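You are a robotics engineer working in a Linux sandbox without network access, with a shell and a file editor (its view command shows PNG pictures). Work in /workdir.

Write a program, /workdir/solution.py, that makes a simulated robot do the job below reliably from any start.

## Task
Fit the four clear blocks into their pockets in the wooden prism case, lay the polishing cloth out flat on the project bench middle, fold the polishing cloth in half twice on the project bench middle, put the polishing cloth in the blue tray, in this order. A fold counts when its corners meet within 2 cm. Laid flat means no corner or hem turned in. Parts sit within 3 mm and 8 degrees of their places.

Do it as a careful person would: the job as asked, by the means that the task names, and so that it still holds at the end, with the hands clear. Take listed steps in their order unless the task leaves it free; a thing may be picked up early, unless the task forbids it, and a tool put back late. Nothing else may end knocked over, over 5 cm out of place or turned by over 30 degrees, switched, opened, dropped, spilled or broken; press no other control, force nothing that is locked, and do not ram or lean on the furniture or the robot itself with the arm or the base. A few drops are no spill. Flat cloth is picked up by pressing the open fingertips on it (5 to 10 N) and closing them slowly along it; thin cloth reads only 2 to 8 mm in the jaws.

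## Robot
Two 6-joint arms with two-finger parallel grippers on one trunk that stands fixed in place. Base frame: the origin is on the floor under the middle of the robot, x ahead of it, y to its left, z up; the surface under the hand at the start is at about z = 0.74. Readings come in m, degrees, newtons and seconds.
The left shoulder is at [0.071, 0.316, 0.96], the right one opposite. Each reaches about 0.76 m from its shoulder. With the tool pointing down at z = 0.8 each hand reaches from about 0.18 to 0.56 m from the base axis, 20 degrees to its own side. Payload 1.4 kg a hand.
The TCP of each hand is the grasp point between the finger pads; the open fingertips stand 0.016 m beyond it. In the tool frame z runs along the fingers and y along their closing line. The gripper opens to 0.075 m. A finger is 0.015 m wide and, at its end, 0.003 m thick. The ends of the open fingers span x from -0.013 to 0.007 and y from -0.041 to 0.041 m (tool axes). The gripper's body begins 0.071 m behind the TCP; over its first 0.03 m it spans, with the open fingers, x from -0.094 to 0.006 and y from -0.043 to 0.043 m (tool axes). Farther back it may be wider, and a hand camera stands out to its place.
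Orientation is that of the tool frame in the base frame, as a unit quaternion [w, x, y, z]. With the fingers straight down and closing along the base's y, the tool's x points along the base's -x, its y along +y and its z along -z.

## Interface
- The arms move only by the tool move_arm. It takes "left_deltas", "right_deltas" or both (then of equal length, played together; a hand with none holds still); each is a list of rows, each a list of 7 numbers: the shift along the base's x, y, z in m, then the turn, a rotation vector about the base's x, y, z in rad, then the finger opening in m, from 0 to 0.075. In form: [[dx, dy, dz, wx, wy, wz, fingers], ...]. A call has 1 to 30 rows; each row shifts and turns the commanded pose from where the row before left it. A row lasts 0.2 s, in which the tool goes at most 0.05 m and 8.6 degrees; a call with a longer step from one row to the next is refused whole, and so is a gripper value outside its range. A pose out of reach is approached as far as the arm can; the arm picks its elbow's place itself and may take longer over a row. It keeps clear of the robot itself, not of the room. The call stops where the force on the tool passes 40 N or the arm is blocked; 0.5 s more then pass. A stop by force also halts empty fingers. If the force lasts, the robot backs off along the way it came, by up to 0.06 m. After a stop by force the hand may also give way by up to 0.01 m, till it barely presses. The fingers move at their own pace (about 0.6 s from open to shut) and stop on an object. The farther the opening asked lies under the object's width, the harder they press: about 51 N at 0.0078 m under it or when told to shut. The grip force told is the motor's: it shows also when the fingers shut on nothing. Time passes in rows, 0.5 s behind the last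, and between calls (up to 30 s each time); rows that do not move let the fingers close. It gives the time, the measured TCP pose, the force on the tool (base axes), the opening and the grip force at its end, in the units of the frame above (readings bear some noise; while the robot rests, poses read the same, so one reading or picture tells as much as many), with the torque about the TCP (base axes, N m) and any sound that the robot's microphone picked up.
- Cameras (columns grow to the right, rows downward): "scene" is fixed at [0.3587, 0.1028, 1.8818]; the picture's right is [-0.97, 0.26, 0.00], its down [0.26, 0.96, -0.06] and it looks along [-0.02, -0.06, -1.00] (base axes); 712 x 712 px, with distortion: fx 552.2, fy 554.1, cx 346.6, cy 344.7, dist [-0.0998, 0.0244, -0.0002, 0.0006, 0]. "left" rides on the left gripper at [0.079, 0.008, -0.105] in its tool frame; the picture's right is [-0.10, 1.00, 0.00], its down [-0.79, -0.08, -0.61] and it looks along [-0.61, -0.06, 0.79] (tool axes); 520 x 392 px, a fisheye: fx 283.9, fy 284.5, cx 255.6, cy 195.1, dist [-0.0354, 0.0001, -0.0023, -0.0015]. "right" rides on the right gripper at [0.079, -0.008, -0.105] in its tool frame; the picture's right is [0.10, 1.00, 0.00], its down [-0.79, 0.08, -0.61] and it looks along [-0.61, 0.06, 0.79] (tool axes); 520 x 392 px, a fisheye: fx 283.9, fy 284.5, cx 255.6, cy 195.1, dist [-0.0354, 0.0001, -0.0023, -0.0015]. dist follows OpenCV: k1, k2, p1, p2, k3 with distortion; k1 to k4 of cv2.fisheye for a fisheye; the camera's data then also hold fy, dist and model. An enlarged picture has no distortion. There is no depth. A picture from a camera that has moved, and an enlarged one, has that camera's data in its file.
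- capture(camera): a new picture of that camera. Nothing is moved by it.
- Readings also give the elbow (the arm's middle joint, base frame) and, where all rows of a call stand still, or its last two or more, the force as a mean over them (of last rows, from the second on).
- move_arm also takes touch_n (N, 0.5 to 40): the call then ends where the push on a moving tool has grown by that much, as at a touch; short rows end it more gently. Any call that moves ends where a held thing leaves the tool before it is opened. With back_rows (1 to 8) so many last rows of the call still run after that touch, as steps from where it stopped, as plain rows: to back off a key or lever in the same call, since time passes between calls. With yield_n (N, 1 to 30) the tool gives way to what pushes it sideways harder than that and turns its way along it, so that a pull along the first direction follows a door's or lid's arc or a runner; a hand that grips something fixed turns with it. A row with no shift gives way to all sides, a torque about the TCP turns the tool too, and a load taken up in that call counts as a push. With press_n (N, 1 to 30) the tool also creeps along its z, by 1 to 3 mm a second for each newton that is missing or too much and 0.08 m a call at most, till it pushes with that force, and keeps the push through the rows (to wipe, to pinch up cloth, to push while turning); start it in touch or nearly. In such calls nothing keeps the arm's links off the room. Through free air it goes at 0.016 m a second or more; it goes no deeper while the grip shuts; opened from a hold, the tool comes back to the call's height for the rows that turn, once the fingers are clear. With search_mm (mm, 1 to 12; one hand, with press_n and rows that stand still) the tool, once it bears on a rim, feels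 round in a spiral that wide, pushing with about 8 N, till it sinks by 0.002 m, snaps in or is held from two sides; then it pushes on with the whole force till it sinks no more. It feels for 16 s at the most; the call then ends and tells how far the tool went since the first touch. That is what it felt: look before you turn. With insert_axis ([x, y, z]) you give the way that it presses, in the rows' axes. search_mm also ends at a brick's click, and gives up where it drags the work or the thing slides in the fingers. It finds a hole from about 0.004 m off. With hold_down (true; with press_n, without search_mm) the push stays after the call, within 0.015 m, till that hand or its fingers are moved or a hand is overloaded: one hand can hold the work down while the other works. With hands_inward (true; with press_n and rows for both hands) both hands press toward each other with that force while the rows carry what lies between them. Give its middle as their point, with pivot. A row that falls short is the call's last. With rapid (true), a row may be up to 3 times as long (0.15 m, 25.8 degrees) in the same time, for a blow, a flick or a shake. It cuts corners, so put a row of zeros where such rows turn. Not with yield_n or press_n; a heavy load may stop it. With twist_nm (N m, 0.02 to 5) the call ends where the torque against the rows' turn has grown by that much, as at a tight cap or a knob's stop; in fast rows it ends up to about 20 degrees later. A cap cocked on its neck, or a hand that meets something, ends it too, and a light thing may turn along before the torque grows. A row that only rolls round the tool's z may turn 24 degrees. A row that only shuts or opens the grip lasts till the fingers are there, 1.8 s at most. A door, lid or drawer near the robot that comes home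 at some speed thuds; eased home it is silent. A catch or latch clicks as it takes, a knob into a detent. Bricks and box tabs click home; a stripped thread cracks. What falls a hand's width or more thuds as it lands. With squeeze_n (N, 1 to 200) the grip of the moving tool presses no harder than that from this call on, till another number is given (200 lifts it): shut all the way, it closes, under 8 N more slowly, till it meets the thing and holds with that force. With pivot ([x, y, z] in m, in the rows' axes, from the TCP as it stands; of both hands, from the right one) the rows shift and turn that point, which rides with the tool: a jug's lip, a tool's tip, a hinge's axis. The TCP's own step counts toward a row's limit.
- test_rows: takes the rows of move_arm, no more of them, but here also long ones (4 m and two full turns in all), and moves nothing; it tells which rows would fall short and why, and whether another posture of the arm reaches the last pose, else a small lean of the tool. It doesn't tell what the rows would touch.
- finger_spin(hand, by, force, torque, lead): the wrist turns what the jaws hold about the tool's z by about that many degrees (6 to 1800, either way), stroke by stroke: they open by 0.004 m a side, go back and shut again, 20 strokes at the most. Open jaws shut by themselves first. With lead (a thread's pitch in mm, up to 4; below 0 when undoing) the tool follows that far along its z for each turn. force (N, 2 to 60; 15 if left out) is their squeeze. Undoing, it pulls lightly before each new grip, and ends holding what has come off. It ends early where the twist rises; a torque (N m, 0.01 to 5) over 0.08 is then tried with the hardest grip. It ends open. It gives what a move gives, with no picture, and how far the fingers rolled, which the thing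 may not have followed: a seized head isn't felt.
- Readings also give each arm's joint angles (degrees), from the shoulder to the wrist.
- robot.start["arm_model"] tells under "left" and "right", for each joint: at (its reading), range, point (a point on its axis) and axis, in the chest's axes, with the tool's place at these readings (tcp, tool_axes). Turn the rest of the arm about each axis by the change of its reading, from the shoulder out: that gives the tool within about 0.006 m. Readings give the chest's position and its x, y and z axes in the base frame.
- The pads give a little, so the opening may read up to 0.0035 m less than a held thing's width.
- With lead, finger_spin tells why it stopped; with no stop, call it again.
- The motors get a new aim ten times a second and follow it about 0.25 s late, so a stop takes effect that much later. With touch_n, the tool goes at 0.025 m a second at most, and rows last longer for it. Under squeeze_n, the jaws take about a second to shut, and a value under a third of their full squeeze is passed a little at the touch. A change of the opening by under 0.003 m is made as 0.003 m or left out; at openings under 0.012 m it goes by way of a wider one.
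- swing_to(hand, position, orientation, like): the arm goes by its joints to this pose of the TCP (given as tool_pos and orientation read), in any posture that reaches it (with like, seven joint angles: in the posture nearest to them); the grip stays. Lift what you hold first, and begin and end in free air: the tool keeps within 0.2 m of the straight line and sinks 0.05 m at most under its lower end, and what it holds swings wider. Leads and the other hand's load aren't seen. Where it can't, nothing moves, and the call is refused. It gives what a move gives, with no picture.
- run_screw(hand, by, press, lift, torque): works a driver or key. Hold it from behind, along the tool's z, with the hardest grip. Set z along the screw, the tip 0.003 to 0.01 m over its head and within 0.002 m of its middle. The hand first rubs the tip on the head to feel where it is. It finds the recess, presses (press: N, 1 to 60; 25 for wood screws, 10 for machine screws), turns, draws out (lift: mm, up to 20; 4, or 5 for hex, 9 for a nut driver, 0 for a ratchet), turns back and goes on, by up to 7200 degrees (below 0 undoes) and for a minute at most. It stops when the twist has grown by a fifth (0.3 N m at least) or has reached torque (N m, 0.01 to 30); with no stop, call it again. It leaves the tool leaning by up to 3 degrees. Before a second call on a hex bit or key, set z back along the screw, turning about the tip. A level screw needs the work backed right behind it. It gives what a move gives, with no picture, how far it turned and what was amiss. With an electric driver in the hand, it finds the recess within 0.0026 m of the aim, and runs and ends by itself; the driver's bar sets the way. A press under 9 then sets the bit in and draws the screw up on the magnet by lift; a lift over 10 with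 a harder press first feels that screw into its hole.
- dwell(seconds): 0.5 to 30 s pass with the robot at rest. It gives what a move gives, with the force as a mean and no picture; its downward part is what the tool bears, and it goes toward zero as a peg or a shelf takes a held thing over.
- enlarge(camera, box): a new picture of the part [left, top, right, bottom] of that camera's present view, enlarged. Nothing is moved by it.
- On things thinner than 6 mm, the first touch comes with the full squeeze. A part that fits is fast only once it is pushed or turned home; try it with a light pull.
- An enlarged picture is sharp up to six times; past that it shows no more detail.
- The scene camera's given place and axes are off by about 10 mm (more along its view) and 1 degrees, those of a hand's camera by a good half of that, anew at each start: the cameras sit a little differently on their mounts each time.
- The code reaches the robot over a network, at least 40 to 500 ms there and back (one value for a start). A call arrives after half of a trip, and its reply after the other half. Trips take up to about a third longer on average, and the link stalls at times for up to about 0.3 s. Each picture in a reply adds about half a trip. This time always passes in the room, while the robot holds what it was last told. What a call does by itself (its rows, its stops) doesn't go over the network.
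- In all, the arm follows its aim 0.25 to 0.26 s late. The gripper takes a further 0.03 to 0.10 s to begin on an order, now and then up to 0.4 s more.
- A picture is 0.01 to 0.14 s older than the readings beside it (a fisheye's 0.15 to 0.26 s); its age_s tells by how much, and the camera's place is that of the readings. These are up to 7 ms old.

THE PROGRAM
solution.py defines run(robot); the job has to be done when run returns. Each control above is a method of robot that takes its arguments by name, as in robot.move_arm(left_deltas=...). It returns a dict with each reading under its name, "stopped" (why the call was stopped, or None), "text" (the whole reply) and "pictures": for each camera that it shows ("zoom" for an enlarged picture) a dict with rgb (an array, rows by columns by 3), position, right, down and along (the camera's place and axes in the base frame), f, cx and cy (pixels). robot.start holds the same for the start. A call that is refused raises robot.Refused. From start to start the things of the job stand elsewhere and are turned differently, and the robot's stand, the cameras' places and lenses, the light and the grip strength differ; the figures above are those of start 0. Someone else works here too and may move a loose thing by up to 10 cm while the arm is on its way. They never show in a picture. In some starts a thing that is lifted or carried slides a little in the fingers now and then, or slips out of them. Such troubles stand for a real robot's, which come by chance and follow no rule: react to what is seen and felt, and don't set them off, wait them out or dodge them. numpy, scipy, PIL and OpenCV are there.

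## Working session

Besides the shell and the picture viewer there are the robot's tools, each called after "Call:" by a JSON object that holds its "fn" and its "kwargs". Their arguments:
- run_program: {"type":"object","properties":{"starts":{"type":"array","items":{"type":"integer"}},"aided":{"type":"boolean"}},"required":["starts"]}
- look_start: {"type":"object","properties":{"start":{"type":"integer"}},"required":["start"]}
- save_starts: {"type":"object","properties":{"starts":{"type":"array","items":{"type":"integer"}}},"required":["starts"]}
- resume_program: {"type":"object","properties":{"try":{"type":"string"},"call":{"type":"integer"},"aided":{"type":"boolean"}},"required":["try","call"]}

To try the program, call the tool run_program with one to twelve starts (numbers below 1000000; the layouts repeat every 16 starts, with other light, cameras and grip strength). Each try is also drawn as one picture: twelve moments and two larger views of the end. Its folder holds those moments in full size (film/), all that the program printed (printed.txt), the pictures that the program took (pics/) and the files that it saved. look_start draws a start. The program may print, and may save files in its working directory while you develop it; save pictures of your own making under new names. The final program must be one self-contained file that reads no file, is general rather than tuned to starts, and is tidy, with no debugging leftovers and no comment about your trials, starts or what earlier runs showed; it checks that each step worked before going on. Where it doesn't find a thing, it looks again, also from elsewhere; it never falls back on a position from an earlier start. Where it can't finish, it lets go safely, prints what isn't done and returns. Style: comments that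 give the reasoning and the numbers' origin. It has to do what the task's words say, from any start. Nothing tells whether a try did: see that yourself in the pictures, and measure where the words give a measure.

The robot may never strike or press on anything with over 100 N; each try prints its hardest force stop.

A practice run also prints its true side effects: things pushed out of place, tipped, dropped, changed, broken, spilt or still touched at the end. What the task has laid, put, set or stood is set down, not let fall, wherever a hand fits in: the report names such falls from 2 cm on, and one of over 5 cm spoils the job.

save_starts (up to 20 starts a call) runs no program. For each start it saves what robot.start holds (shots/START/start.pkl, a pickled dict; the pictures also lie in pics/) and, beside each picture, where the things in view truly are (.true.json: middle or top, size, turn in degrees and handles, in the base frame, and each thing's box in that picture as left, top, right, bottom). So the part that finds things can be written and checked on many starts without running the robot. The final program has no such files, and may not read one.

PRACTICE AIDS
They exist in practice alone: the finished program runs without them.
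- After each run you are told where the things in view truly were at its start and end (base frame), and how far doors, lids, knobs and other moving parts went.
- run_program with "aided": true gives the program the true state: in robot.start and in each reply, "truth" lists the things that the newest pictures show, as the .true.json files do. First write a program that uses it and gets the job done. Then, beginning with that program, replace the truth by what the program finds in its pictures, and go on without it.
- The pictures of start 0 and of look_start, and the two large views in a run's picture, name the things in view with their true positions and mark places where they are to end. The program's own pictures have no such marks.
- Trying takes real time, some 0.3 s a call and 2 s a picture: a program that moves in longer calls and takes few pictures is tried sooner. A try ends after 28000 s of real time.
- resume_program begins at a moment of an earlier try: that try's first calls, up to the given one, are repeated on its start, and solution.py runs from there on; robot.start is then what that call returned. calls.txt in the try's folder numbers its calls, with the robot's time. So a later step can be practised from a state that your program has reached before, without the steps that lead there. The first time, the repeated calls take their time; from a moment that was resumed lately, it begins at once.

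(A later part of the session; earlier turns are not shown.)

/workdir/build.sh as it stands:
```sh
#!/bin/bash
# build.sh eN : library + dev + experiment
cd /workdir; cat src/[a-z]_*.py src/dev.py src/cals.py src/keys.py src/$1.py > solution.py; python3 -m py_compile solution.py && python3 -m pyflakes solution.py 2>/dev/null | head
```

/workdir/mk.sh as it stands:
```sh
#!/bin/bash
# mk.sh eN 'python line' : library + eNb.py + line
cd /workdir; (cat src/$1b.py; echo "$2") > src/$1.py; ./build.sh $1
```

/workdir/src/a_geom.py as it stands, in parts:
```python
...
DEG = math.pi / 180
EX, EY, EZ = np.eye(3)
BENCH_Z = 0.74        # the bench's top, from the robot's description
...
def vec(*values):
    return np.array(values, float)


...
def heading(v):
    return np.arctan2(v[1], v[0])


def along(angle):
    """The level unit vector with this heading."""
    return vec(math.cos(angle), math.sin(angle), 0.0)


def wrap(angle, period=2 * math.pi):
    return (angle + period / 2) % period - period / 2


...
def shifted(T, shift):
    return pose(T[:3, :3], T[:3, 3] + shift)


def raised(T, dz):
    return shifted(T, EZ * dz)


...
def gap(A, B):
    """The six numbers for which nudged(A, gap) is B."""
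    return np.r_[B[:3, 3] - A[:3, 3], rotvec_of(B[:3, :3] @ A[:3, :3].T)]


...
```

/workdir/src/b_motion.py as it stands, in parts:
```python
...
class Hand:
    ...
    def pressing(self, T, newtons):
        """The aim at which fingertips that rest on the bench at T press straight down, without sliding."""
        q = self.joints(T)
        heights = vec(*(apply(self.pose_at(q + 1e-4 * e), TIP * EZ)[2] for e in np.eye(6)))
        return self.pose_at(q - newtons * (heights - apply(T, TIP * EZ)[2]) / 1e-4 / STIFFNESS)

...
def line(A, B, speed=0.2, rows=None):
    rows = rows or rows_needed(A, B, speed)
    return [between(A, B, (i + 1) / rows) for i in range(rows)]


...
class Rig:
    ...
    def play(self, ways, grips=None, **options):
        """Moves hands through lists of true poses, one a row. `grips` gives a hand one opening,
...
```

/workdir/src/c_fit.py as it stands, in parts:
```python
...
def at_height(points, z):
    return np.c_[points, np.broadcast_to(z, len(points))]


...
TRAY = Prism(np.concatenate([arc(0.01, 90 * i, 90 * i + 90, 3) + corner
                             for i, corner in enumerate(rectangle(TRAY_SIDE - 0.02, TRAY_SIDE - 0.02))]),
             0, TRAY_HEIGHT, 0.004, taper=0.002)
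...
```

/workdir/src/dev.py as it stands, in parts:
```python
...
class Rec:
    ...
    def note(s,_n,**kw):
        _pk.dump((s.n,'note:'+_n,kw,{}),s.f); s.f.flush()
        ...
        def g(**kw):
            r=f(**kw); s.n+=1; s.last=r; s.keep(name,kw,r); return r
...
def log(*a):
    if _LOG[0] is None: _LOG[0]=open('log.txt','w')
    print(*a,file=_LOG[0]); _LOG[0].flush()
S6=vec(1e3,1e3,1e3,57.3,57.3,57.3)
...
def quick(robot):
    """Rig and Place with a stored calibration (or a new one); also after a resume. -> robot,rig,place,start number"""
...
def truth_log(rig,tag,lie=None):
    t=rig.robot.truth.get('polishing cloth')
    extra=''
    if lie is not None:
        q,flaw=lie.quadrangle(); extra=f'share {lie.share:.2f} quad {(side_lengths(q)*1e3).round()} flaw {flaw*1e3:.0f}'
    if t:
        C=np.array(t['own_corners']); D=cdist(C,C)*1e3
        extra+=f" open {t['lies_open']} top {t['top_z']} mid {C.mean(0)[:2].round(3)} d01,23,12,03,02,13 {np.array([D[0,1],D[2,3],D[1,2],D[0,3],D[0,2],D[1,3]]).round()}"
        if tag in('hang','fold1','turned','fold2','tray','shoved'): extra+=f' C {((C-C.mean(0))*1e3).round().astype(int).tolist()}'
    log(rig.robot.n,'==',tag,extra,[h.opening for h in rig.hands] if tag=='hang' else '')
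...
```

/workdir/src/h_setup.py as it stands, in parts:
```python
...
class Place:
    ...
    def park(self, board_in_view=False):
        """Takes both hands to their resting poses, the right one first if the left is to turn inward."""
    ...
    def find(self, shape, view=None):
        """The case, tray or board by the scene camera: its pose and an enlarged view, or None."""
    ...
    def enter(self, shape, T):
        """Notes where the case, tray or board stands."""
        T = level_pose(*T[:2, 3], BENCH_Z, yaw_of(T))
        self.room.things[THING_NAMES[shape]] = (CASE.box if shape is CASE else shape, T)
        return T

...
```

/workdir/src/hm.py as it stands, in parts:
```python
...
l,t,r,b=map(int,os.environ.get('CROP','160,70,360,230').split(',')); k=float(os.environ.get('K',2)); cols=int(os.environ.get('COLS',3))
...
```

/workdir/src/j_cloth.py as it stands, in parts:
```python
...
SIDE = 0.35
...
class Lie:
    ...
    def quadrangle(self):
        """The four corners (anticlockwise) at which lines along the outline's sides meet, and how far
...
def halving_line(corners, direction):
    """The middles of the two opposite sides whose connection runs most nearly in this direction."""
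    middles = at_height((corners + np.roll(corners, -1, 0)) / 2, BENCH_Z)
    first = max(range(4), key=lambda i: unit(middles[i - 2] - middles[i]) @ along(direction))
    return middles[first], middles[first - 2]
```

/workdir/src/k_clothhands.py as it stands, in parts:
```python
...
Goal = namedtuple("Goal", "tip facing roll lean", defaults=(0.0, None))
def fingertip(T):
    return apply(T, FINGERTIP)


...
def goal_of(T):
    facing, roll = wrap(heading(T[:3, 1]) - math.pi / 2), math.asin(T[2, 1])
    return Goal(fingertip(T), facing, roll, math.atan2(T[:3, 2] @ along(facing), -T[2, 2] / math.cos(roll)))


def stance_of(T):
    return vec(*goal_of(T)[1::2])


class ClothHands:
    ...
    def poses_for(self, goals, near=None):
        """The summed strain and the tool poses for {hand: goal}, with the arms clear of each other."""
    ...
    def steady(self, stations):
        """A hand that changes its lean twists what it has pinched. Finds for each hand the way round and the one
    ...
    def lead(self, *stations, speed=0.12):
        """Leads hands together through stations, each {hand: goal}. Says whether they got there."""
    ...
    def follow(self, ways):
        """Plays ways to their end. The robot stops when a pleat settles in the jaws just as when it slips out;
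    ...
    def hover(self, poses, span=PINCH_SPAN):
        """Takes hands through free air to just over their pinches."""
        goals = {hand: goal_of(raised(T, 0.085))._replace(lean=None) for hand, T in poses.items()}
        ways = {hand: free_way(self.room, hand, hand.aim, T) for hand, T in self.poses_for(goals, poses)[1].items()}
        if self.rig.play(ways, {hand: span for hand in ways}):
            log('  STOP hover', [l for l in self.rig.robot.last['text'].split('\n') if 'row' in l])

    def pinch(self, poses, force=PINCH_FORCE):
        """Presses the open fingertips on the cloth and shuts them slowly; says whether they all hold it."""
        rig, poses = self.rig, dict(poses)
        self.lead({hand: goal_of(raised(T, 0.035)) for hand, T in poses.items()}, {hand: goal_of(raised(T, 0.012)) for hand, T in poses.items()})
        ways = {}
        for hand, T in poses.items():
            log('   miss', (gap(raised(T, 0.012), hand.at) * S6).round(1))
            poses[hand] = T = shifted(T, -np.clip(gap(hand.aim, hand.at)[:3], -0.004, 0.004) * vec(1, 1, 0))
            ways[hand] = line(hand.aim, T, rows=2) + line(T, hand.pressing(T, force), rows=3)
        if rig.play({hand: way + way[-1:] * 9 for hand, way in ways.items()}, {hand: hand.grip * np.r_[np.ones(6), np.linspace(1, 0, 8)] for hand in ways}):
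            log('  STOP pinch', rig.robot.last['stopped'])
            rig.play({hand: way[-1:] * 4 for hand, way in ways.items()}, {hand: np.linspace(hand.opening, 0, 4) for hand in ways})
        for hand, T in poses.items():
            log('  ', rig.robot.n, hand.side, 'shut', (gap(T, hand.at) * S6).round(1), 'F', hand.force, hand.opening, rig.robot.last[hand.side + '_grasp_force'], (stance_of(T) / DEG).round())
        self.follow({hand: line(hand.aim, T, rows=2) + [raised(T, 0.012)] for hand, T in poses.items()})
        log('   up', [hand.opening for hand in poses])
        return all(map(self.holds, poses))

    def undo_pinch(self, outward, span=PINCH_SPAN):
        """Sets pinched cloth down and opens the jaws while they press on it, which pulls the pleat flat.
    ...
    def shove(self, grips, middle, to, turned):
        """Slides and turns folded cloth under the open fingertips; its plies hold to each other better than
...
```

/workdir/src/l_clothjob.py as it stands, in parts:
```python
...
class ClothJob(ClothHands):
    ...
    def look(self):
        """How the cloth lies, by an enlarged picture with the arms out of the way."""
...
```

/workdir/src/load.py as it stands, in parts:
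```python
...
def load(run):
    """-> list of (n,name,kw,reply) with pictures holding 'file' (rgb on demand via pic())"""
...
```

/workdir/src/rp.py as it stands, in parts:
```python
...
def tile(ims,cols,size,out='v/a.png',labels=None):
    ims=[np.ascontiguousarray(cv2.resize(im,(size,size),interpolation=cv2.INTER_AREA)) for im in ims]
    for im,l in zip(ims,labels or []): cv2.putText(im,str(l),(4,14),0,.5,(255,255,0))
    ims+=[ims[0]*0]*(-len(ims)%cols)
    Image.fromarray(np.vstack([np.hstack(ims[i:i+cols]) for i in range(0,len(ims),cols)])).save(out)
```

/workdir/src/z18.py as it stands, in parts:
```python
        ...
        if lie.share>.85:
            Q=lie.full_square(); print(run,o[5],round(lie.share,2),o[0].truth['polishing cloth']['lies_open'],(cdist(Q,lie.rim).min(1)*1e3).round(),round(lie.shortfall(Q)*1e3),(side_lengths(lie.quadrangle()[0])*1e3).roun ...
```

```bash
cd /workdir; cat src/a_geom.py | head -150; cat src/e_room.py; cat src/h_setup.py
```

```text
import functools
import itertools
import math
import re
from collections import namedtuple

import cv2
import numpy as np
from scipy import linalg, ndimage
from scipy.optimize import least_squares, linear_sum_assignment, minimize
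from scipy.spatial.distance import cdist
from scipy.spatial.transform import Rotation

# ---------------------------------------------------------------------------
# Geometry. Poses are 4 x 4 matrices; lengths are in m and angles in rad.
# ---------------------------------------------------------------------------

DEG = math.pi / 180
EX, EY, EZ = np.eye(3)
BENCH_Z = 0.74        # the bench's top, from the robot's description
TIP = 0.016           # the fingertips stand this far beyond the TCP
OPEN = 0.075          # the widest opening of a gripper


def vec(*values):
    return np.array(values, float)


def unit(v):
    return v / (np.linalg.norm(v) + 1e-12)


def cross2(a, b):
    return a[..., 0] * b[..., 1] - a[..., 1] * b[..., 0]


def heading(v):
    return np.arctan2(v[1], v[0])


def along(angle):
    """The level unit vector with this heading."""
    return vec(math.cos(angle), math.sin(angle), 0.0)


def wrap(angle, period=2 * math.pi):
    return (angle + period / 2) % period - period / 2


def turn(rotvec):
    return cv2.Rodrigues(np.asarray(rotvec, float))[0]


def rotvec_of(R):
    return Rotation.from_matrix(R).as_rotvec()


def pose(R=None, p=(0, 0, 0)):
    T = np.eye(4)
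    if R is not None:
        T[:3, :3] = R
    T[:3, 3] = p
    return T


def inverse(T):
    return pose(T[:3, :3].T, -T[:3, :3].T @ T[:3, 3])


def apply(T, points):
    return np.asarray(points) @ T[:3, :3].T + T[:3, 3]


def shifted(T, shift):
    return pose(T[:3, :3], T[:3, 3] + shift)


def raised(T, dz):
    return shifted(T, EZ * dz)


def nudged(T, x):
    """T turned by x[3:] about its own origin and shifted by x[:3] (outer axes)."""
    return pose(turn(x[3:6]) @ T[:3, :3], T[:3, 3] + x[:3])


def gap(A, B):
    """The six numbers for which nudged(A, gap) is B."""
    return np.r_[B[:3, 3] - A[:3, 3], rotvec_of(B[:3, :3] @ A[:3, :3].T)]


def level_pose(x, y, z, yaw):
    return pose(turn(EZ * yaw), (x, y, z))


def tool_axes(facing, lean=0.0):
    """Fingers down, the hand's camera looking toward the heading `facing`, the jaws
    closing across it. `lean` swings the fingertips forward, about the closing line."""
    return turn(EZ * facing) @ turn(EY * (math.pi - lean))


# ---------------------------------------------------------------------------
# The arm. The numbers are robot.start["arm_model"] of the left arm, turned back
# to zero readings, in the base frame; the right arm is its mirror image.
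# ---------------------------------------------------------------------------

JOINT_POINTS = np.array([[0.06, 0.3, 0.96], [0.08, 0.3, 0.96], [0.08, 0.3, 1.224],
                         [0.02, 0.3, 1.469], [0.02, 0.3, 1.543], [0.02, 0.3, 1.543]])
JOINT_AXES = np.array([-EZ, EY, EY, EY, -EX, EY])
TOOL_AT_ZERO = pose(np.array([[1.0, 0, 0], [0, 0, -1], [0, 1, 0]]), (0.064, 0.1337, 1.543))
JOINT_LOW = vec(-148, -88, 2, -88, 2, -118) * DEG
JOINT_HIGH = vec(173, 118, 175, 88, 178, 118) * DEG
MIRROR = np.diag([1.0, -1.0, 1.0, 1.0])


def link_frames(q):
    """How far each link of the left arm is carried from its place at zero readings."""
    frames, T = [], np.eye(4)
    for angle, point, axis in zip(q, JOINT_POINTS, JOINT_AXES):
        R = turn(axis * angle)
        T = T @ pose(R, point - R @ point)
        frames.append(T)
    return frames


def forward(side, q):
    T = link_frames(q)[-1] @ TOOL_AT_ZERO
    return T if side == "left" else MIRROR @ T @ MIRROR


def joints_for(side, T):
    """The elbow-up joint angles for a tool pose, limits aside; too far off, the arm is straight."""
    if side == "right":
        T = MIRROR @ T @ MIRROR
    wrist = apply(T, apply(inverse(TOOL_AT_ZERO), JOINT_POINTS[5])) - JOINT_POINTS[0]
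    azimuth = heading(wrist)
    R = turn(-EZ * azimuth) @ T[:3, :3]
    q5 = math.acos(np.clip(-R[1, 2], -1, 1))
    pitch = math.atan2(R[0, 2], R[2, 2]) % (2 * math.pi)
    upper, fore, crank, last = 0.264, math.hypot(0.06, 0.245), math.atan2(0.06, 0.245), 0.074
    r = math.hypot(wrist[0], wrist[1]) - 0.02 - last * math.sin(pitch)
    z = wrist[2] - last * math.cos(pitch)
    cosine = np.clip((r * r + z * z - upper ** 2 - fore ** 2) / (2 * upper * fore), -1, 1)
    bend = math.acos(cosine)
    q2 = math.atan2(r, z) - math.atan2(fore * math.sin(bend), upper + fore * cosine)
    rest = turn(EX * q5) @ turn(-EY * pitch) @ R @ TOOL_AT_ZERO[:3, :3].T
    return vec(-azimuth, q2, bend + crank, pitch - q2 - bend - crank, q5,
               math.atan2(rest[0, 2], rest[0, 0]))




# ---------------------------------------------------------------------------
# Keeping clear of the room
# ---------------------------------------------------------------------------

class Room:
    """The bench, the wall at its left end, and what stands on the bench, as prisms by name."""

    def __init__(self, front, left):
        self.front, self.left = front, left
        self.things = {}

    def clearance(self, points, ignore=(), bench=True):
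        """How far the nearest of the points stays from all that (3 cm counts as far)."""
        shelf = np.maximum(self.front + 0.48 - points[:, 0], BENCH_Z + 0.51 - points[:, 2]).min()
        least = min(0.03, shelf, self.left - 0.01 - points[:, 1].max(), points[:, 2].min() - BENCH_Z if bench else 1)
        low, high = points.min(0) - 0.03, points.max(0) + 0.03
        for name, (prism, T) in self.things.items():
            if name not in ignore and np.all(np.abs(T[:2, 3] - (low + high)[:2] / 2) < (high - low)[:2] / 2 + prism.radius):
                least = min(least, prism.distance(apply(inverse(T), points)).min())
        return least

    def within(self, name, point):
        """How far a point lies inside a thing's outline, seen from above (below 0: outside)."""
        if name not in self.things:
            return -1.0
        prism, T = self.things[name]
        return -outside_by(prism.outline, apply(inverse(T), point))

    def body_clearance(self, hand, T):
        """The same for the hand's body and camera, and for the wrist, which is 9 cm thick."""
        frames = link_frames(hand.joints(T))
        wrist = np.array([apply(frames[2], JOINT_POINTS[3]), apply(frames[3], JOINT_POINTS[4])]) * vec(1, hand.sign, 1)
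        return self.clearance(np.r_[apply(T, HAND_BODY), wrist + 0.045 * EY, wrist - 0.045 * EZ])

    def in_free_air(self, T):
        """Whether the whole hand is a hand's width over the bench, and off the wall."""
        points = apply(T, np.concatenate([HAND_BODY] + fingers_at(OPEN)))
        return points[:, 2].min() > BENCH_Z + 0.095 and points[:, 1].max() < self.left - 0.04


def resting_pose(hand, inward=False):
    """Close to the trunk, where the arm hides nothing in the bench's middle and is out of the other's
    way. Turned inward, the left arm uncovers the board too."""
    side = -hand.sign if inward else hand.sign
    return pose(tool_axes(side * (75 if side < 0 else 55) * DEG), (0.13, hand.shoulder[1] + side * 0.21, 0.98))


def drawn_in(hand, T):
    """T brought up to the height of free travel and, if far out, nearer to the shoulder."""
    out = (T[:3, 3] - hand.shoulder) * vec(1, 1, 0)
    return pose(tool_axes(heading(out), 10 * DEG), hand.shoulder + unit(out) * np.clip(np.linalg.norm(out), 0.28, 0.4) - 0.03 * EZ)


def free_way(room, hand, A, B):
    """A way through free air from A to B: direct if that is clear, else by way of high poses near the shoulder."""
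    def margins(poses):
        points = np.concatenate([apply(T, HAND_BODY) for T in poses])
        return vec(min(points[:, 2].min() - BENCH_Z - 0.105, 0), min(room.left - 0.037 - points[:, 1].max(), 0),
                   min(room.clearance(apply(T, HAND_OUTLINE), room.things.keys() - {"tub"}, bench=False) for T in poses))

    for stops in ([B], [drawn_in(hand, A), B], [drawn_in(hand, B), B], [pose(tool_axes(-20 * DEG), hand.shoulder + vec(0.28, -0.08, 0)), B]):
        way = []
        for T in stops:
            way += sweep(hand, way[-1] if way else A, T)
        if np.all(margins(way) > margins([A, B]) - vec(0.01, 0.003, 0.005)):
            break
    return eased(A, way)


def viewpoints_round(room, hand, target, distances):
    """Tool poses in free air from which the hand's camera sees the target."""
    poses = []
    for facing in heading(target - hand.shoulder) + np.arange(-100, 101, 25) * DEG:
        for lean in vec(-35, -15, 5, 25) * DEG:
            for roll in vec(-15, 0, 15) * DEG:
                for distance in distances:
                    T = viewpoint(hand, target, distance, tool_axes(facing, lean) @ turn(EX * roll))
                    if room.in_free_air(T) and hand.reaches(T, margin=5 * DEG):
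                        poses.append(T)
    return poses


# ---------------------------------------------------------------------------
# Getting to know the place
# ---------------------------------------------------------------------------

CASE = CaseShape()
CLOTH_RED = 0.21      # the cloth's redness is 0.43 over the bench's, the sheen on its folds' 0.25, the board's 0.13
THING_NAMES = {CASE: "case", TRAY: "tray", BOARD: "board"}


def blobs_in(mask, least, step):
    """The mask's separate parts of at least this area (m2), the largest first."""
    labels, count = ndimage.label(mask)
    areas = np.bincount(labels.ravel())[1:] * step ** 2
    return [labels == i + 1 for i in np.argsort(-areas) if areas[i] >= least]


def hull_of(points):
    """The anticlockwise convex outline of level points, without its finest corners."""
    hull = cv2.convexHull(np.asarray(points[:, :2], np.float32))
    return cv2.approxPolyDP(hull, 0.002, True)[:, 0].astype(float)


class Place:
    """The robot at its bench: travel through free air, and what the scene camera tells."""

    def __init__(self, rig):
        self.rig = rig
        front, left = find_bench_corner(rig.scene)
        self.room = Room(front, left - 0.04)        # before calibration the wall may be 4 cm nearer

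    def travel(self, hand, T, grip=None):
        """Takes a hand to T through free air; says whether it got there."""
        way = free_way(self.room, hand, hand.aim, T)
        return self.rig.play({hand: way}, None if grip is None else {hand: grip}) is None

    def park(self, board_in_view=False):
        """Takes both hands to their resting poses, the right one first if the left is to turn inward."""
        goals = {hand: resting_pose(hand, board_in_view and hand is self.rig.left) for hand in self.rig.hands[::-1]}
        for attempt in range(3):
            ways = {hand: free_way(self.room, hand, hand.aim, T) for hand, T in goals.items()
                    if np.linalg.norm(gap(hand.aim, T)[:3]) > 0.03}
            if attempt or board_in_view:
                for hand, way in ways.items():
                    self.rig.play({hand: way})
            elif ways:
                self.rig.play(ways)

    def bench_map(self, view, z=BENCH_Z + 0.02):
        """The bench within the arms' reach, as a map, with its log colours less the bare bench's."""
        room = self.room
        plan = Plan(view, (room.front - 0.04, room.left - 1.2), (room.front + 0.66, room.left), 0.002, z)
        logs = np.log(cv2.GaussianBlur(plan.rgb, (0, 0), 1) + 8)
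        plan.bare = np.median(logs[plan.seen & (plan.xy[..., 0] > room.front + 0.03)], 0)
        plan.logs = logs - plan.bare
        return plan

    def find(self, shape, view=None):
        """The case, tray or board by the scene camera: its pose and an enlarged view, or None."""
        view, room = view or self.rig.look(), self.room
        yaws = np.arange(0, {CASE: 360, TRAY: 90, BOARD: 180}[shape], 6) * DEG
        roughs = search_for(view, shape, (room.front - 0.08, room.left - 1.25), (room.front + 0.66, room.left + 0.04), yaws)
        T = max((fit_shape(shape, rough, [view], (0.01, 0.006, 0.004), LEVEL) for rough in roughs[:3]), key=lambda fit: fit[1])[0]
        zoom = self.rig.look(None, ball(T[:3, 3], shape.radius + 0.025))
        T, share = sight(zoom, shape, T, 0.02)
        log('find', THING_NAMES[shape], T[:3, 3], yaw_of(T) / DEG, share)
        return (T, zoom) if share > 0.4 else None

    def enter(self, shape, T):
        """Notes where the case, tray or board stands."""
        T = level_pose(*T[:2, 3], BENCH_Z, yaw_of(T))
        self.room.things[THING_NAMES[shape]] = (CASE.box if shape is CASE else shape, T)
        return T

    def pose_of(self, shape):
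        return self.room.things[THING_NAMES[shape]][1]

    def study(self, shape, visits):
        """Sightings of a thing for the calibration; `visits` lists (hand, how many views, from how far).
        They are taken again if the thing was moved meanwhile."""
        found = self.find(shape) or self.find(shape)
        for _ in range(3):
            if not found:
                break
            T, view = found
            sightings = [(None, view, shape, inverse(view.T) @ T)]
            T = self.enter(shape, T)
            for hand, count, distances in visits:
                poses = viewpoints_round(self.room, hand, T[:3, 3], distances)
                for outlook in spread_out(hand, poses, count) if poses else []:
                    self.travel(hand, outlook)
                    view = self.rig.look(hand)
                    seen, share = sight(view, shape, T, 0.06)
                    if share > 0.6:
                        sightings.append((hand, view, shape, inverse(view.T) @ seen))
                self.park()
            found = self.find(shape)
            if found and np.linalg.norm((found[0] - T)[:2, 3]) < 0.003:
                return sightings
        raise Trouble(f"the {THING_NAMES[shape]} can't be made out")

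    def get_ready(self):
        rig, sightings = self.rig, []
        self.park()
        for shape, visits in ((TRAY, [(rig.right, 6, (0.3, 0.38)), (rig.left, 3, (0.32, 0.42))]),
                              (CASE, [(rig.left, 7, (0.24, 0.3))])):
            sightings += self.study(shape, visits)
            things = {shape: self.pose_of(shape) for _, _, shape, _ in sightings}
            errors = calibrate(rig, things, sightings)
            log('calibrated', len(sightings), (errors * 1e3).round(1))
            for thing, T in things.items():
                self.enter(thing, T)
            self.room.front, self.room.left = find_bench_corner(rig.look())

    def survey(self):
        """With the arms out of the way, notes all that stands on the bench. Gives the bench's map."""
        self.park(board_in_view=True)
        view, things = self.rig.look(), self.room.things
        for shape, name in THING_NAMES.items():
            if name in things and fit_shape(shape, things[name][1], [view], (0.003,), LEVEL * 1e-4)[1] > 0.55:
                continue        # it is where it was
            found = self.find(shape, view)
            if found:
                self.enter(shape, found[0])
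        plan = self.bench_map(view)
        red, green, blue = plan.logs.transpose(2, 0, 1)
        plan.taken = plan.covered(apply(self.pose_of(TRAY), at_height(widened(TRAY.outline, 0.006), 0)))
        case = plan.covered(apply(self.pose_of(CASE), at_height(widened(CASE.box.outline, 0.006), 0)))
        x, y = (plan.xy - (self.room.front, self.room.left)).transpose(2, 0, 1)
        grey = ndimage.binary_closing(red < -0.22, iterations=3)
        # The cloth is far redder than the bench, and the shirt beside the wall far bluer.
        # The grey tub stands in the far right corner, and goes on where the shelves hide it.
        for name, mask, height, onward in (("cloth", red - green > CLOTH_RED, 0.075, 0), ("shirt", blue - red > 0.55, 0.09, 0),
                                           ("tub", grey & (abs(x - 0.41) < 0.08) & (abs(y + 0.97) < 0.17), 0.13, 0.15)):
            things.pop(name, None)
            for blob in blobs_in(ndimage.binary_opening(mask & ~plan.taken & ~case, iterations=2), 0.001, plan.step)[:1]:
                outline = hull_of(np.r_[plan.xy[blob], plan.xy[blob] + (onward, 0)])
                things[name] = Prism(outline - outline.mean(0), 0, height), level_pose(*outline.mean(0), BENCH_Z, 0)
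                plan.taken |= ndimage.binary_dilation(plan.covered(outline), iterations=5)
        return plan
```

```bash
cd /workdir
cat > src/e35b.py <<'E'

ZP = namedtuple("ZP", "side outer span force roll across")
class Z(ClothJob):
    def true_corners(self, picture=True):
        if picture: self.rig.look(self.right)
        return np.array(self.rig.robot.truth['polishing cloth']['own_corners']) + self.offset

    def zlog(self, tag, both=False):
        if both: self.rig.look(self.left)
        C = self.true_corners(); D = cdist(C, C) * 1e3
        log('   ', self.rig.robot.n, tag, [h.opening for h in (self.right, self.left)], 'tips', [((fingertip(h.at) - BENCH_Z * EZ) * 1e3).round().astype(int).tolist() for h in (self.right, self.left)],
            ((C - BENCH_Z * EZ) * 1e3).round().astype(int).tolist(), np.array([D[0,1],D[2,3],D[1,2],D[0,3],D[0,2],D[1,3]]).round())
        return C

    def gather(self, poses, force, inward):
        rig, poses = self.rig, dict(poses)
        self.lead({hand: goal_of(raised(T, 0.035)) for hand, T in poses.items()}, {hand: goal_of(raised(T, 0.014)) for hand, T in poses.items()})
        ways, jaws, ends = {}, {}, {}
        for hand, T in poses.items():
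            T = shifted(T, -np.clip(gap(hand.aim, hand.at)[:3], -0.004, 0.004) * vec(1, 1, 0))
            shut = np.linspace(1, 0, 9)
            steps = [shifted(T, inward[hand] * hand.grip / 2 * (1 - s)) for s in shut]
            ways[hand] = line(hand.aim, T, rows=2) + line(T, hand.pressing(T, force), rows=3) + [hand.pressing(s, force) for s in steps + steps[-1:] * 2]
            jaws[hand] = hand.grip * np.r_[np.ones(6), shut, 0]
            ends[hand] = steps[-1]
        if rig.play(ways, jaws):
            log('  STOP pinch', rig.robot.last['stopped'])
            rig.play({hand: way[-1:] * 4 for hand, way in ways.items()}, {hand: np.linspace(hand.opening, 0, 4) for hand in ways})
        for hand, T in ends.items():
            log('  ', rig.robot.n, hand.side, 'shut', (gap(T, hand.at) * S6).round(1), 'F', hand.force, hand.opening, rig.robot.last[hand.side + '_grasp_force'], (stance_of(T) / DEG).round())
        self.follow({hand: line(hand.aim, T, rows=2) + [raised(T, 0.012)] for hand, T in ends.items()})

    def z_fold(self, lie, P, x0, y0):
        R, L = hands = self.right, self.left
        corners = at_height(lie.quadrangle()[0], BENCH_Z)
        i = np.argmin((corners + np.roll(corners, -1, 0))[:, 0])
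        near = {L: corners[i], R: corners[(i + 1) % 4]}
        yaw = heading(near[L] - near[R]) - math.pi / 2
        half, middle = np.linalg.norm(near[L] - near[R]) / 2, (near[L] + near[R]) / 2
        held = P.outer + P.span
        hanging, top = SIDE - held, SIDE / 2 - held - 0.004

        def station(point, yaw, ahead, z, roll=0.0, wider=0.0):
            return {h: Goal(point + along(yaw) * ahead + along(yaw + math.pi / 2) * h.sign * (half - P.side + wider) + EZ * z, yaw + math.pi / 2, roll) for h in hands}
        O = vec(x0, y0, BENCH_Z)
        marks = [(-0.04, hanging + 0.035), (-0.06, hanging + 0.012), (0.08, hanging - 0.04), (0.22, 0.13),
                 (0.185, top + 0.003), (0.12, 0.075), (held + 0.02, 0.035), (held, 0.008)]
        self.facing_play = 8 * DEG
        strain, st = self.steady([station(middle, yaw, P.outer + P.span / 2, 0, P.roll), station(middle, yaw, held, 0.1)] + [station(O, 0, a, z, wider=0.002) for a, z in marks])
        stance = {h: (wrap(g.facing - yaw), g.lean) for h, g in st[0].items()}
        log(' z_fold', P, 'strain', round(strain, 1), [(round(f / DEG), round(l / DEG)) for f, l in stance.values()], 'yaw', round(yaw / DEG), 'half', round(half, 3))
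        poses = self.poses_for(st[0])[1]
        self.rig.robot.note('pair', G=list(poses.values()))
        self.hover(poses, P.span)
        C0 = self.true_corners(False); order = np.argsort(C0 @ along(yaw)); free = order[2:]
        self.gather(poses, P.force, {h: along(yaw) * P.across for h in hands}); self.zlog('up', True)
        self.lead(*st[1:3]); self.zlog('hang', True)
        self.lead(*st[3:6]); self.zlog('half', True)
        C = self.true_corners(False)[free]
        if half > 0.12:
            a, b = C[np.argsort(C[:, 1])]; fy = heading(b - a) - math.pi / 2; fm = (a + b) / 2
        else:       # both free corners are on one side; go by the outline
            hull = self.true_corners(False)[free].mean(0); side = np.sign((C0[free].mean(0) - middle) @ along(yaw + math.pi / 2))
            fy = 0.0; fm = hull - EY * side * half
        fm[2] = BENCH_Z
        log('   free', fm[:2], round(fy / DEG, 1))

        def again(fm, fy, a, z):
            return {h: g._replace(facing=fy + stance[h][0], lean=stance[h][1]) for h, g in station(fm, fy, a, z).items()}
        self.lead(*[again(fm, fy, a, z) for a, z in marks[4:7]]); self.zlog('hover', True)
        C2 = self.true_corners(False)[free]; moved = (C2 - C).mean(0) * vec(1, 1, 0); fm = fm + moved
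        miss = np.mean([gap(h.aim, h.at)[:3] for h in hands], 0) * vec(1, 1, 0)
        log('   moved', (moved * 1e3).round(), 'miss', (miss * 1e3).round())
        self.lead(again(fm - miss, fy, *marks[7])); self.zlog('down')
        self.undo_pinch({h: -along(fy) for h in hands}, min(P.span + 0.004, 0.071))

    def both(self, P1, P2):
        self.tag = 'flat'; lie = self.look()
        C = np.array(self.rig.robot.truth['polishing cloth']['own_corners']); self.offset = np.zeros(3)
        self.offset = at_height([lie.quadrangle()[0].mean(0) - C.mean(0)[:2]], 0)[0]; log('offset', self.offset)
        self.z_fold(lie, P1, 0.30, lie.middle[1])
        self.tag = 'fold1'
        right, left = halving_line(self.look().quadrangle()[0], 90 * DEG)
        middle, facing = (right + left) / 2, heading(left - right)
        y = min(middle[1], max(middle[1] - 0.05, 0.11)) - 0.02
        self.shove({hand: Goal(middle + along(facing) * hand.sign * 0.115, facing) for hand in (self.right, self.left)},
                   middle, vec(max(0.43, self.room.front + 0.19), y, BENCH_Z), -5 * DEG - facing)
        self.tag = 'turned'
        self.z_fold(self.look(), P2, 0.30, y)
        self.tag = 'fold2'
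        return self.look()

def run(robot):
    robot,rig,place,s=quick(robot); job=Z(place)
    try:
        for shape in (TRAY,):
            place.park(); place.enter(shape, place.find(shape)[0])
        job.both(*PARAMS[s])
    except Exception:
        import traceback; log(traceback.format_exc())
    log('end',robot.n,_tm.time()-robot.t0)
E
./mk.sh e35 'PARAMS={0:(ZP(.012,.008,.043,9,0,1),ZP(.012,-.006,.07,12,0,1)),12:(ZP(.012,-.005,.045,9,0,1),ZP(.012,.008,.065,12,0,1)),1:(ZP(.012,.008,.043,9,0,0),ZP(.012,-.006,.06,12,0,0))}'; sed -n 150,275p src/a_geom.py | grep -n "HAND_\|def "
```

```text
2:def spare(q):
8:def box_points(low, high, counts):
17:HAND_BODY = np.r_[box_points((-0.05, -0.055, -0.075), (0.008, 0.055, -0.06), (3, 5, 2)),
22:def fingers_at(opening):
26:def finger_points(opening):
33:HAND_OUTLINE = np.r_[HAND_BODY, finger_points(0.04)[::3]]
36:def distance_to_line(points, a, b):
42:def self_clearance(q):
46:    points = apply(frames[-1] @ TOOL_AT_ZERO, HAND_OUTLINE)
63:    def __init__(self, picture):
75:    def pixels_of(self, local):
93:    def project(self, points):
96:    def rays(self, pixels):
107:    def on_level(self, pixels, z):
112:    def shows(self, pixels, margin=2):
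115:    def hidden(self, pixels):
122:def sample(image, pixels):
```

Call:
{"fn": "resume_program", "kwargs": {"try": "046_start0", "call": 82, "aided": true}}

```text
start 0: the program ran to its end; ended at 369 s after 59 calls; force stops 0; side effects: none; picture: runs/047_start0/film.png
truly, at the start (base frame, m): wooden prism case middle [0.608, 0.378, 0.75], turned 172.0 degrees; triangular prism middle [0.346, 0.395, 0.765], turned -70.0 degrees; half-round block middle [0.266, 0.523, 0.754], turned -86.0 degrees; oblong block middle [0.436, 0.367, 0.765], turned -126.0 degrees; round block middle [0.458, 0.475, 0.759], turned -96.0 degrees; polishing cloth middle [0.446, 0.063, 0.764], its own corners [[0.435, 0.18, 0.741], [0.477, 0.101, 0.741], [0.435, -0.082, 0.741], [0.411, 0.116, 0.776]], 17% lying open; cloth tray top [0.451, -0.242, 0.744], turned -96.0 degrees; prism board middle [0.369, 0.438, 0.746], turned -90.0 degrees; blue tray middle [0.451, -0.242, 0.752], turned -96.0 degrees
truly, at the end (base frame, m): wooden prism case middle [0.608, 0.378, 0.75], turned 172.0 degrees; triangular prism middle [0.346, 0.395, 0.765], turned -70.0 degrees; half-round block middle [0.266, 0.523, 0.754], turned -86.0 degrees; oblong block middle [0.436, 0.367, 0.765], turned -126.0 degrees; round block middle [0.458, 0.475, 0.759], turned -96.0 degrees; polishing cloth middle [0.384, -0.007, 0.75], its own corners [[0.364, 0.077, 0.742], [0.343, 0.004, 0.747], [0.286, 0.068, 0.748], [0.317, 0.108, 0.762]], 29% lying open; project bench middle top [0.49, 0.108, 0.74], turned -90.0 degrees; cloth tray top [0.452, -0.286, 0.744], turned -96.0 degrees; prism board middle [0.369, 0.438, 0.746], turned -90.0 degrees
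```

Call:
{"fn": "resume_program", "kwargs": {"try": "046_start1", "call": 66, "aided": true}}

```text
start 1: the program ran to its end; ended at 363 s after 62 calls; force stops 0; side effects: cloth tray was pushed out of place; cloth tub was pushed out of place; picture: runs/048_start1/film.png
truly, at the start (base frame, m): wooden prism case middle [0.455, 0.56, 0.75], turned -88.0 degrees; triangular prism middle [0.246, 0.497, 0.765], turned -73.0 degrees; half-round block middle [0.185, 0.591, 0.759], turned 32.0 degrees; oblong block middle [0.307, 0.492, 0.765], turned -101.0 degrees; round block middle [0.308, 0.582, 0.765], turned -93.0 degrees; polishing cloth middle [0.346, 0.164, 0.765], its own corners [[0.335, 0.28, 0.741], [0.378, 0.201, 0.741], [0.335, 0.019, 0.741], [0.312, 0.217, 0.777]], 17% lying open; project bench middle top [0.39, 0.208, 0.74], turned -90.0 degrees; cloth tray top [0.323, -0.115, 0.744], turned -101.0 degrees; blue tray middle [0.323, -0.115, 0.752], turned -101.0 degrees; prism board middle [0.271, 0.538, 0.746], turned -93.0 degrees
truly, at the end (base frame, m): wooden prism case middle [0.455, 0.56, 0.75], turned -88.0 degrees; triangular prism middle [0.246, 0.497, 0.765], turned -73.0 degrees; half-round block middle [0.185, 0.591, 0.759], turned 32.0 degrees; oblong block middle [0.307, 0.492, 0.765], turned -101.0 degrees; round block middle [0.308, 0.582, 0.765], turned -93.0 degrees; polishing cloth middle [0.638, 0.115, 0.746], its own corners [[0.605, 0.291, 0.742], [0.575, -0.011, 0.741], [0.626, -0.059, 0.777], [0.628, 0.262, 0.771]], 26% lying open; project bench middle top [0.39, 0.208, 0.74], turned -90.0 degrees; cloth tray top [0.324, -0.222, 0.744], turned -100.0 degrees; prism board middle [0.271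, 0.538, 0.746], turned -93.0 degrees; blue tray middle [0.324, -0.222, 0.752], turned -100.0 degrees
```

```bash
cd /workdir; ls -la --time-style=full-iso runs | tail -4; for d in runs/047* runs/048*; do echo $d; cat $d/log.txt | cut -c1-260; done
```

```text
drwxr-xr-x   4 agent agent 4096 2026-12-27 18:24:38.150746031 +0000 046_start7
drwxr-xr-x   4 agent agent 4096 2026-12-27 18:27:02.158750994 +0000 046_start9
drwxr-xr-x   4 agent agent 4096 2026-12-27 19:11:11.490842302 +0000 047_start0
drwxr-xr-x   4 agent agent 4096 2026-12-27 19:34:03.386889583 +0000 048_start1
runs/047_start0
find tray [ 0.4596 -0.284   0.7404] 83.12041904200827 0.95
6 == flat share 0.98 quad [340. 351. 344. 350.] flaw 8 open 0.98 top 0.756 mid [0.458 0.068] d01,23,12,03,02,13 [340. 350. 344. 341. 490. 482.] 
offset [0.0131 0.0019 0.    ]
 z_fold ZP(side=0.012, outer=0.008, span=0.043, force=9, roll=0, across=1) strain 134.1 [(90, 30), (90, -20)] yaw 0 half 0.175
   9 right shut [-8.8 -1.3  1.1 -0.2  2.6 -0.2] F [-2.24 -0.4  12.84] 0.0054 5.3 [90. 28.]
   9 left shut [-11.6  -0.2  -0.8  -0.    3.2   0.1] F [-2.31  1.66 11.91] 0.0011 51.1 [ 90. -20.]
    12 up [0.0016, 0.0011] tips [[353, -84, 15], [357, 236, 14]] [[639, -105, 16], [346, -93, 7], [356, 242, 1], [646, 237, 1]] [293. 290. 335. 342. 448. 446.]
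  strained [ 0.2781 -0.0936  1.0272  1.5703  0.      0.2783  0.2356  1.0272  1.5703  0.    ] [array([89.9728, 30.    ]), array([ 95.9456, -22.    ])]
  strained [ 0.26   -0.0948  1.074   1.5708  0.      0.26    0.2353  1.074   1.5708  0.    ] [array([87.9728, 34.    ]), array([ 97.9456, -22.    ])]
    15 hang [0.0016, 0.0011] tips [[260, -93, 336], [307, 244, 336]] [[274, -100, 27], [255, -99, 322], [313, 251, 320], [313, 241, 31]] [296. 289. 355. 343. 459. 451.]
  strained [ 0.24   -0.0948  1.051   1.5708  0.      0.24    0.2353  1.051   1.5708  0.    ] [array([90., 32.]), array([ 95.9456, -20.    ])]
  strained [ 0.2867 -0.0948  1.0337  1.5708  0.      0.2867  0.2353  1.0337  1.5708  0.    ] [array([90., 30.]), array([ 95.9456, -22.    ])]
    18 half [0.0016, 0.0011] tips [[520, -96, 127], [518, 234, 129]] [[283, -108, 1], [517, -103, 112], [520, 241, 112], [338, 223, 1]] [259. 214. 344. 336. 436. 388.]
   free [0.3106 0.0574] -9.4
    21 hover [0.0016, 0.0011] tips [[353, -114, 34], [408, 208, 35]] [[262, -108, 1], [354, -121, 18], [410, 214, 20], [368, 204, 1]] [ 94.  47. 340. 330. 355. 326.]
   moved [ 4. -9.  0.] miss [-0.  1. -0.]
    23 down [0.0016, 0.0011] tips [[337, -122, 6], [391, 201, 7]] [[248, -105, -5], [328, -124, 1], [405, 209, 1], [370, 202, 1]] [ 82.  36. 342. 330. 351. 329.]
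27 == fold1 share 0.56 quad [195. 362. 203. 341.] flaw 26 open 0.55 top 0.763 mid [0.308 0.05 ] d01,23,12,03,02,13 [ 60.  50. 344. 320. 345. 325.] C [[-79, -145, -26], [-35, -165, 9], [82, 158, 9], [32, 153, 8]] 
 shove ['right', 'left'] -79.26115723452071
34 == turned share 0.57 quad [354. 203. 340. 203.] flaw 21 open 0.56 top 0.759 mid [0.424 0.078] d01,23,12,03,02,13 [ 66.  66. 337. 313. 352. 309.] C [[-163, 50, -1], [-160, -16, 0], [176, -46, 0], [148, 13, -1]] 
 z_fold ZP(side=0.012, outer=-0.006, span=0.07, force=12, roll=0, across=1) strain 1.3 [(90, 30), (-90, 40)] yaw -2 half 0.102
   37 right shut [-5.8  1.9  0.8 -0.   1.9 -0.3] F [-2.71 -0.64 16.55] 0.0028 40.2 [88. 30.]
   37 left shut [-8.8  3.1 -3.   0.6  1.9  0.1] F [-1.93  0.5  15.02] 0.002 45.7 [-92.  39.]
    40 up [0.0028, 0.002] tips [[329, -52, 13], [340, 117, 15]] [[341, 122, 18], [299, 42, 3], [614, 34, 2], [585, 94, 1]] [ 92.  67. 315. 246. 287. 291.]
    43 hang [0.0028, 0.002] tips [[259, -66, 321], [258, 117, 324]] [[261, 120, 325], [232, 38, 322], [254, 61, 30], [228, 107, 43]] [ 87.  54. 294. 284. 301. 287.]
    46 half [0.0028, 0.002] tips [[518, -65, 128], [518, 118, 130]] [[520, 122, 129], [497, 44, 129], [304, 43, 17], [313, 104, 22]] [ 81.  62. 223. 234. 256. 221.]
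   free [ 0.3086 -0.0282] 0.0
    49 hover [0.0028, 0.002] tips [[393, -117, 35], [394, 61, 39]] [[395, 66, 40], [371, -10, 30], [316, 47, 16], [339, 106, 22]] [ 80.  64.  80.  71.  85. 121.]
   moved [19.  3. -0.] miss [1. 0. 0.]
    51 down [0.0028, 0.002] tips [[390, -114, 6], [389, 66, 8]] [[390, 71, 9], [375, -6, 5], [316, 47, 15], [339, 106, 22]] [ 79.  64.  80.  63.  78. 119.]
55 == fold2 share 0.30 quad [182. 217. 181. 189.] flaw 26 open 0.29 top 0.782 mid [0.328 0.064] d01,23,12,03,02,13 [ 76.  53.  86.  60.  79. 108.] C [[36, 13, -8], [16, -60, -3], [-42, 4, -2], [-11, 44, 12]] 
end 55 423.0807247161865
runs/048_start1
find tray [ 0.3216 -0.2208  0.7388] 79.95639786839747 0.8653846153846154
6 == flat share 0.99 quad [348. 346. 348. 351.] flaw 10 open 0.97 top 0.75 mid [0.388 0.218] d01,23,12,03,02,13 [339. 340. 346. 340. 486. 479.] 
offset [-0.0086  0.006   0.    ]
 z_fold ZP(side=0.012, outer=0.008, span=0.043, force=9, roll=0, across=0) strain 232.9 [(90, 40), (90, 25)] yaw -2 half 0.175
   9 right shut [-1.1 -2.8 -3.9 -1.2 -0.4 -0.4] F [ 0.01 -0.79 11.33] 0.0017 53.0 [118.  43.]
   9 left shut [-3.6 -1.2  0.3 -0.3  0.5  0.7] F [-0.22 -0.13 13.91] 0.0018 52.7 [88. 25.]
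    12 up [0.0017, 0.0018] tips [[234, 65, 13], [241, 393, 13]] [[538, 392, 8], [526, 49, 6], [219, 70, 4], [236, 399, 13]] [343. 330. 308. 302. 453. 455.]
    15 hang [0.0017, 0.0018] tips [[262, 61, 331], [258, 386, 334]] [[257, 394, 26], [255, 51, 29], [242, 63, 323], [246, 394, 332]] [343. 331. 295. 306. 445. 458.]
    18 half [0.0017, 0.0018] tips [[519, 59, 129], [519, 385, 128]] [[275, 396, 1], [274, 51, 1], [502, 64, 120], [507, 391, 129]] [345. 327. 258. 265. 419. 432.]
   free [0.2749 0.2235] -0.2
    21 hover [0.0017, 0.0018] tips [[345, 60, 35], [347, 385, 35]] [[275, 396, 1], [274, 51, 1], [333, 67, 25], [336, 392, 36]] [345. 325.  66.  70. 335. 348.]
   moved [0. 0. 0.] miss [ 0. -0.  0.]
    23 down [0.0017, 0.0018] tips [[325, 61, 7], [326, 387, 6]] [[271, 394, 1], [273, 51, 1], [306, 66, 5], [316, 394, 13]] [343. 328.  36.  47. 330. 346.]
27 == fold1 share 0.51 quad [349. 176. 359. 172.] flaw 5 open 0.5 top 0.756 mid [0.274 0.214] d01,23,12,03,02,13 [344. 338.  18.  46. 338. 346.] C [[-31, 169, -4], [1, -174, -4], [17, -166, -1], [13, 172, 8]] 
  STOP out of reach ["right hand out of reach, approached as far as the arm can: row 10 (row 10: the arm would meet the robot's body; short by 0.003 m and 6.0 degrees)"] [0.0749, 0.0749]
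 shove ['right', 'left'] -100.42745243983833
36 == turned share 0.48 quad [172. 353. 172. 332.] flaw 10 open 0.48 top 0.768 mid [0.388 0.179] d01,23,12,03,02,13 [327. 316.  45.  38. 334. 313.] C [[52, 161, -3], [-84, -136, -3], [-44, -159, -2], [76, 133, 9]] 
 z_fold ZP(side=0.012, outer=-0.006, span=0.06, force=12, roll=0, across=0) strain 128.0 [(90, 30), (90, 0)] yaw -22 half 0.166
   39 right shut [ 5.2  3.  -6.4  1.9 -2.3 -1.6] F [-0.78 -1.76 18.1 ] 0.0025 48.8 [68. 28.]
   39 left shut [ 5.2 -1.3 -2.3 -0.4 -1.1  1. ] F [-0.38 -0.13 13.32] 0.0023 33.8 [68.  0.]
    42 up [0.0025, 0.0022] tips [[340, 45, 1], [452, 323, 8]] [[452, 334, 19], [321, 52, 1], [326, 36, 37], [448, 321, 36]] [311. 310.  40.  22. 324. 300.]
    45 hang [0.0025, 0.0022] tips [[261, -4, 318], [259, 304, 330]] [[254, 310, 343], [244, -8, 314], [251, -24, 354], [240, 295, 351]] [319. 319.  44.  22. 334. 305.]
    48 half [0.0025, 0.0022] tips [[522, -9, 115], [519, 303, 129]] [[515, 315, 140], [505, -8, 111], [513, -23, 151], [516, 303, 156]] [324. 326.  43.  20. 338. 314.]
   free [0.5149 0.14  ] -0.5
  strained [ 0.6539 -0.0131  0.8625  1.5639  0.      0.656   0.2961  0.8625  1.5639  0.    ] [array([72.6046, 61.    ]), array([43.6046, 39.    ])]
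  strained [ 0.6985 -0.0157  0.86    1.5616  0.      0.7014  0.2924  0.86    1.5616  0.    ] [array([64.4728, 68.    ]), array([89.4728,  0.    ])]
  strained [ 0.666  -0.0155  0.8375  1.5616  0.      0.6689  0.2927  0.8375  1.5616  0.    ] [array([64.4728, 56.    ]), array([43.4728, 41.    ])]
  strained [ 0.6335 -0.0152  0.815   1.5616  0.      0.6364  0.293   0.815   1.5616  0.    ] [array([68.4728, 48.    ]), array([60.4728, 40.    ])]
    52 hover [0.0025, 0.0022] tips [[589, -19, 19], [586, 295, 32]] [[581, 299, 42], [574, -15, 14], [578, -37, 52], [578, 283, 55]] [315. 320.  44.  21. 336. 301.]
   moved [ 64. -17.  -0.] miss [-1. -1. -0.]
    54 down [0.0025, 0.0022] tips [[635, -30, 5], [633, 278, 7]] [[628, 282, 19], [616, -23, 6], [618, -48, 36], [616, 266, 27]] [306. 314.  39.  22. 331. 290.]
58 == fold2 share 0.25 quad [ 95. 358.  85. 338.] flaw 22 open 0.26 top 0.777 mid [0.608 0.121] d01,23,12,03,02,13 [303. 321.  79.  47. 352. 280.] C [[-4, 170, -16], [-34, -132, -17], [17, -180, 19], [19, 141, 13]] 
end 58 631.3904008865356
```

```bash
cd /workdir; cat src/hm.py; ls runs/048_start1/pics | head -80 | tr '\n' ' '; cat > src/pm.py <<'E'
# montage of pictures: pm.py run_dir n:cam ...   (n = own call number in log.pkl)
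from rp import *
L=load('/workdir/runs/'+sys.argv[1]); P={n:r['pictures'] for n,name,kw,r in L if r.get('pictures') and name in('capture','enlarge')}
ims=[];labels=[]
for a in sys.argv[2:]:
    n=int(a); p=pic(list(P[n].values())[0]); im=np.asarray(p['rgb']); h,w=im.shape[:2]
    if h!=w: im=np.pad(im,((0,w-h),(0,0),(0,0)))
    ims.append(im.astype(np.uint8)); labels.append(f'{n} {list(P[n])[0]}')
S=int(os.environ.get('SIZE',480)); C=int(os.environ.get('COLS',4))
ims=[cv2.resize(im,(S,S)) for im in ims]
tile(ims,C,S,'/workdir/v/a.png',labels)
E
cd src; python3 pm.py 048_start1 11 12 14 15 17 18 20 21 23 27 6
```

```text
# hand-camera montage: python3 hm.py runfolder [camera] ; env CROP=l,t,r,b K=scale COLS FIRST LAST
import sys,os,cv2; from load import *
L=load('/workdir/runs/'+sys.argv[1]); cams=sys.argv[2:] or ['left','right']; ims=[]
l,t,r,b=map(int,os.environ.get('CROP','160,70,360,230').split(',')); k=float(os.environ.get('K',2)); cols=int(os.environ.get('COLS',3))
for n,cam,p,last,tr in shots(L):
    if cam in cams and int(os.environ.get('FIRST',0))<=n<=int(os.environ.get('LAST',9999)):
        im=cv2.resize(pic(p)['rgb'][t:b,l:r],None,fx=k,fy=k,interpolation=cv2.INTER_CUBIC); cv2.putText(im,f'{n} {cam} {last[cam+"_opening"]}',(4,14),0,.5,(0,255,0)); ims.append(im)
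ims+=[ims[0]*0]*(-len(ims)%cols); Image.fromarray(np.vstack([np.hstack(ims[i:i+cols]) for i in range(0,len(ims),cols)])).save('/workdir/v/b.png')
089_zoom.json 089_zoom.png 091_scene.json 091_scene.png 092_left.json 092_left.png 093_right.json 093_right.png 096_scene.json 096_scene.png 097_zoom.json 097_zoom.png 098_scene.json 098_scene.png 099_zoom.json 099_zoom.png 106_left.json 106_left.png 107_right.json 107_right.png 109_left.json 109_left.png 110_right.json 110_right.png 113_left.json 113_left.png 114_right.json 114_right.png 116_left.json 116_left.png 117_right.json 117_right.png 119_right.json 119_right.png 123_scene.json 123_scene.png 124_zoom.json 124_zoom.png 134_scene.json 134_scene.png 135_zoom.json 135_zoom.png 141_left.json 141_left.png 142_right.json 142_right.png 144_left.json 144_left.png 145_right.json 145_right.png 147_left.json 147_left.png 148_right.json 148_right.png 152_left.json 152_left.png 153_right.json 153_right.png 155_right.json 155_right.png 159_scene.json 159_scene.png 160_zoom.json 160_zoom.png 
```

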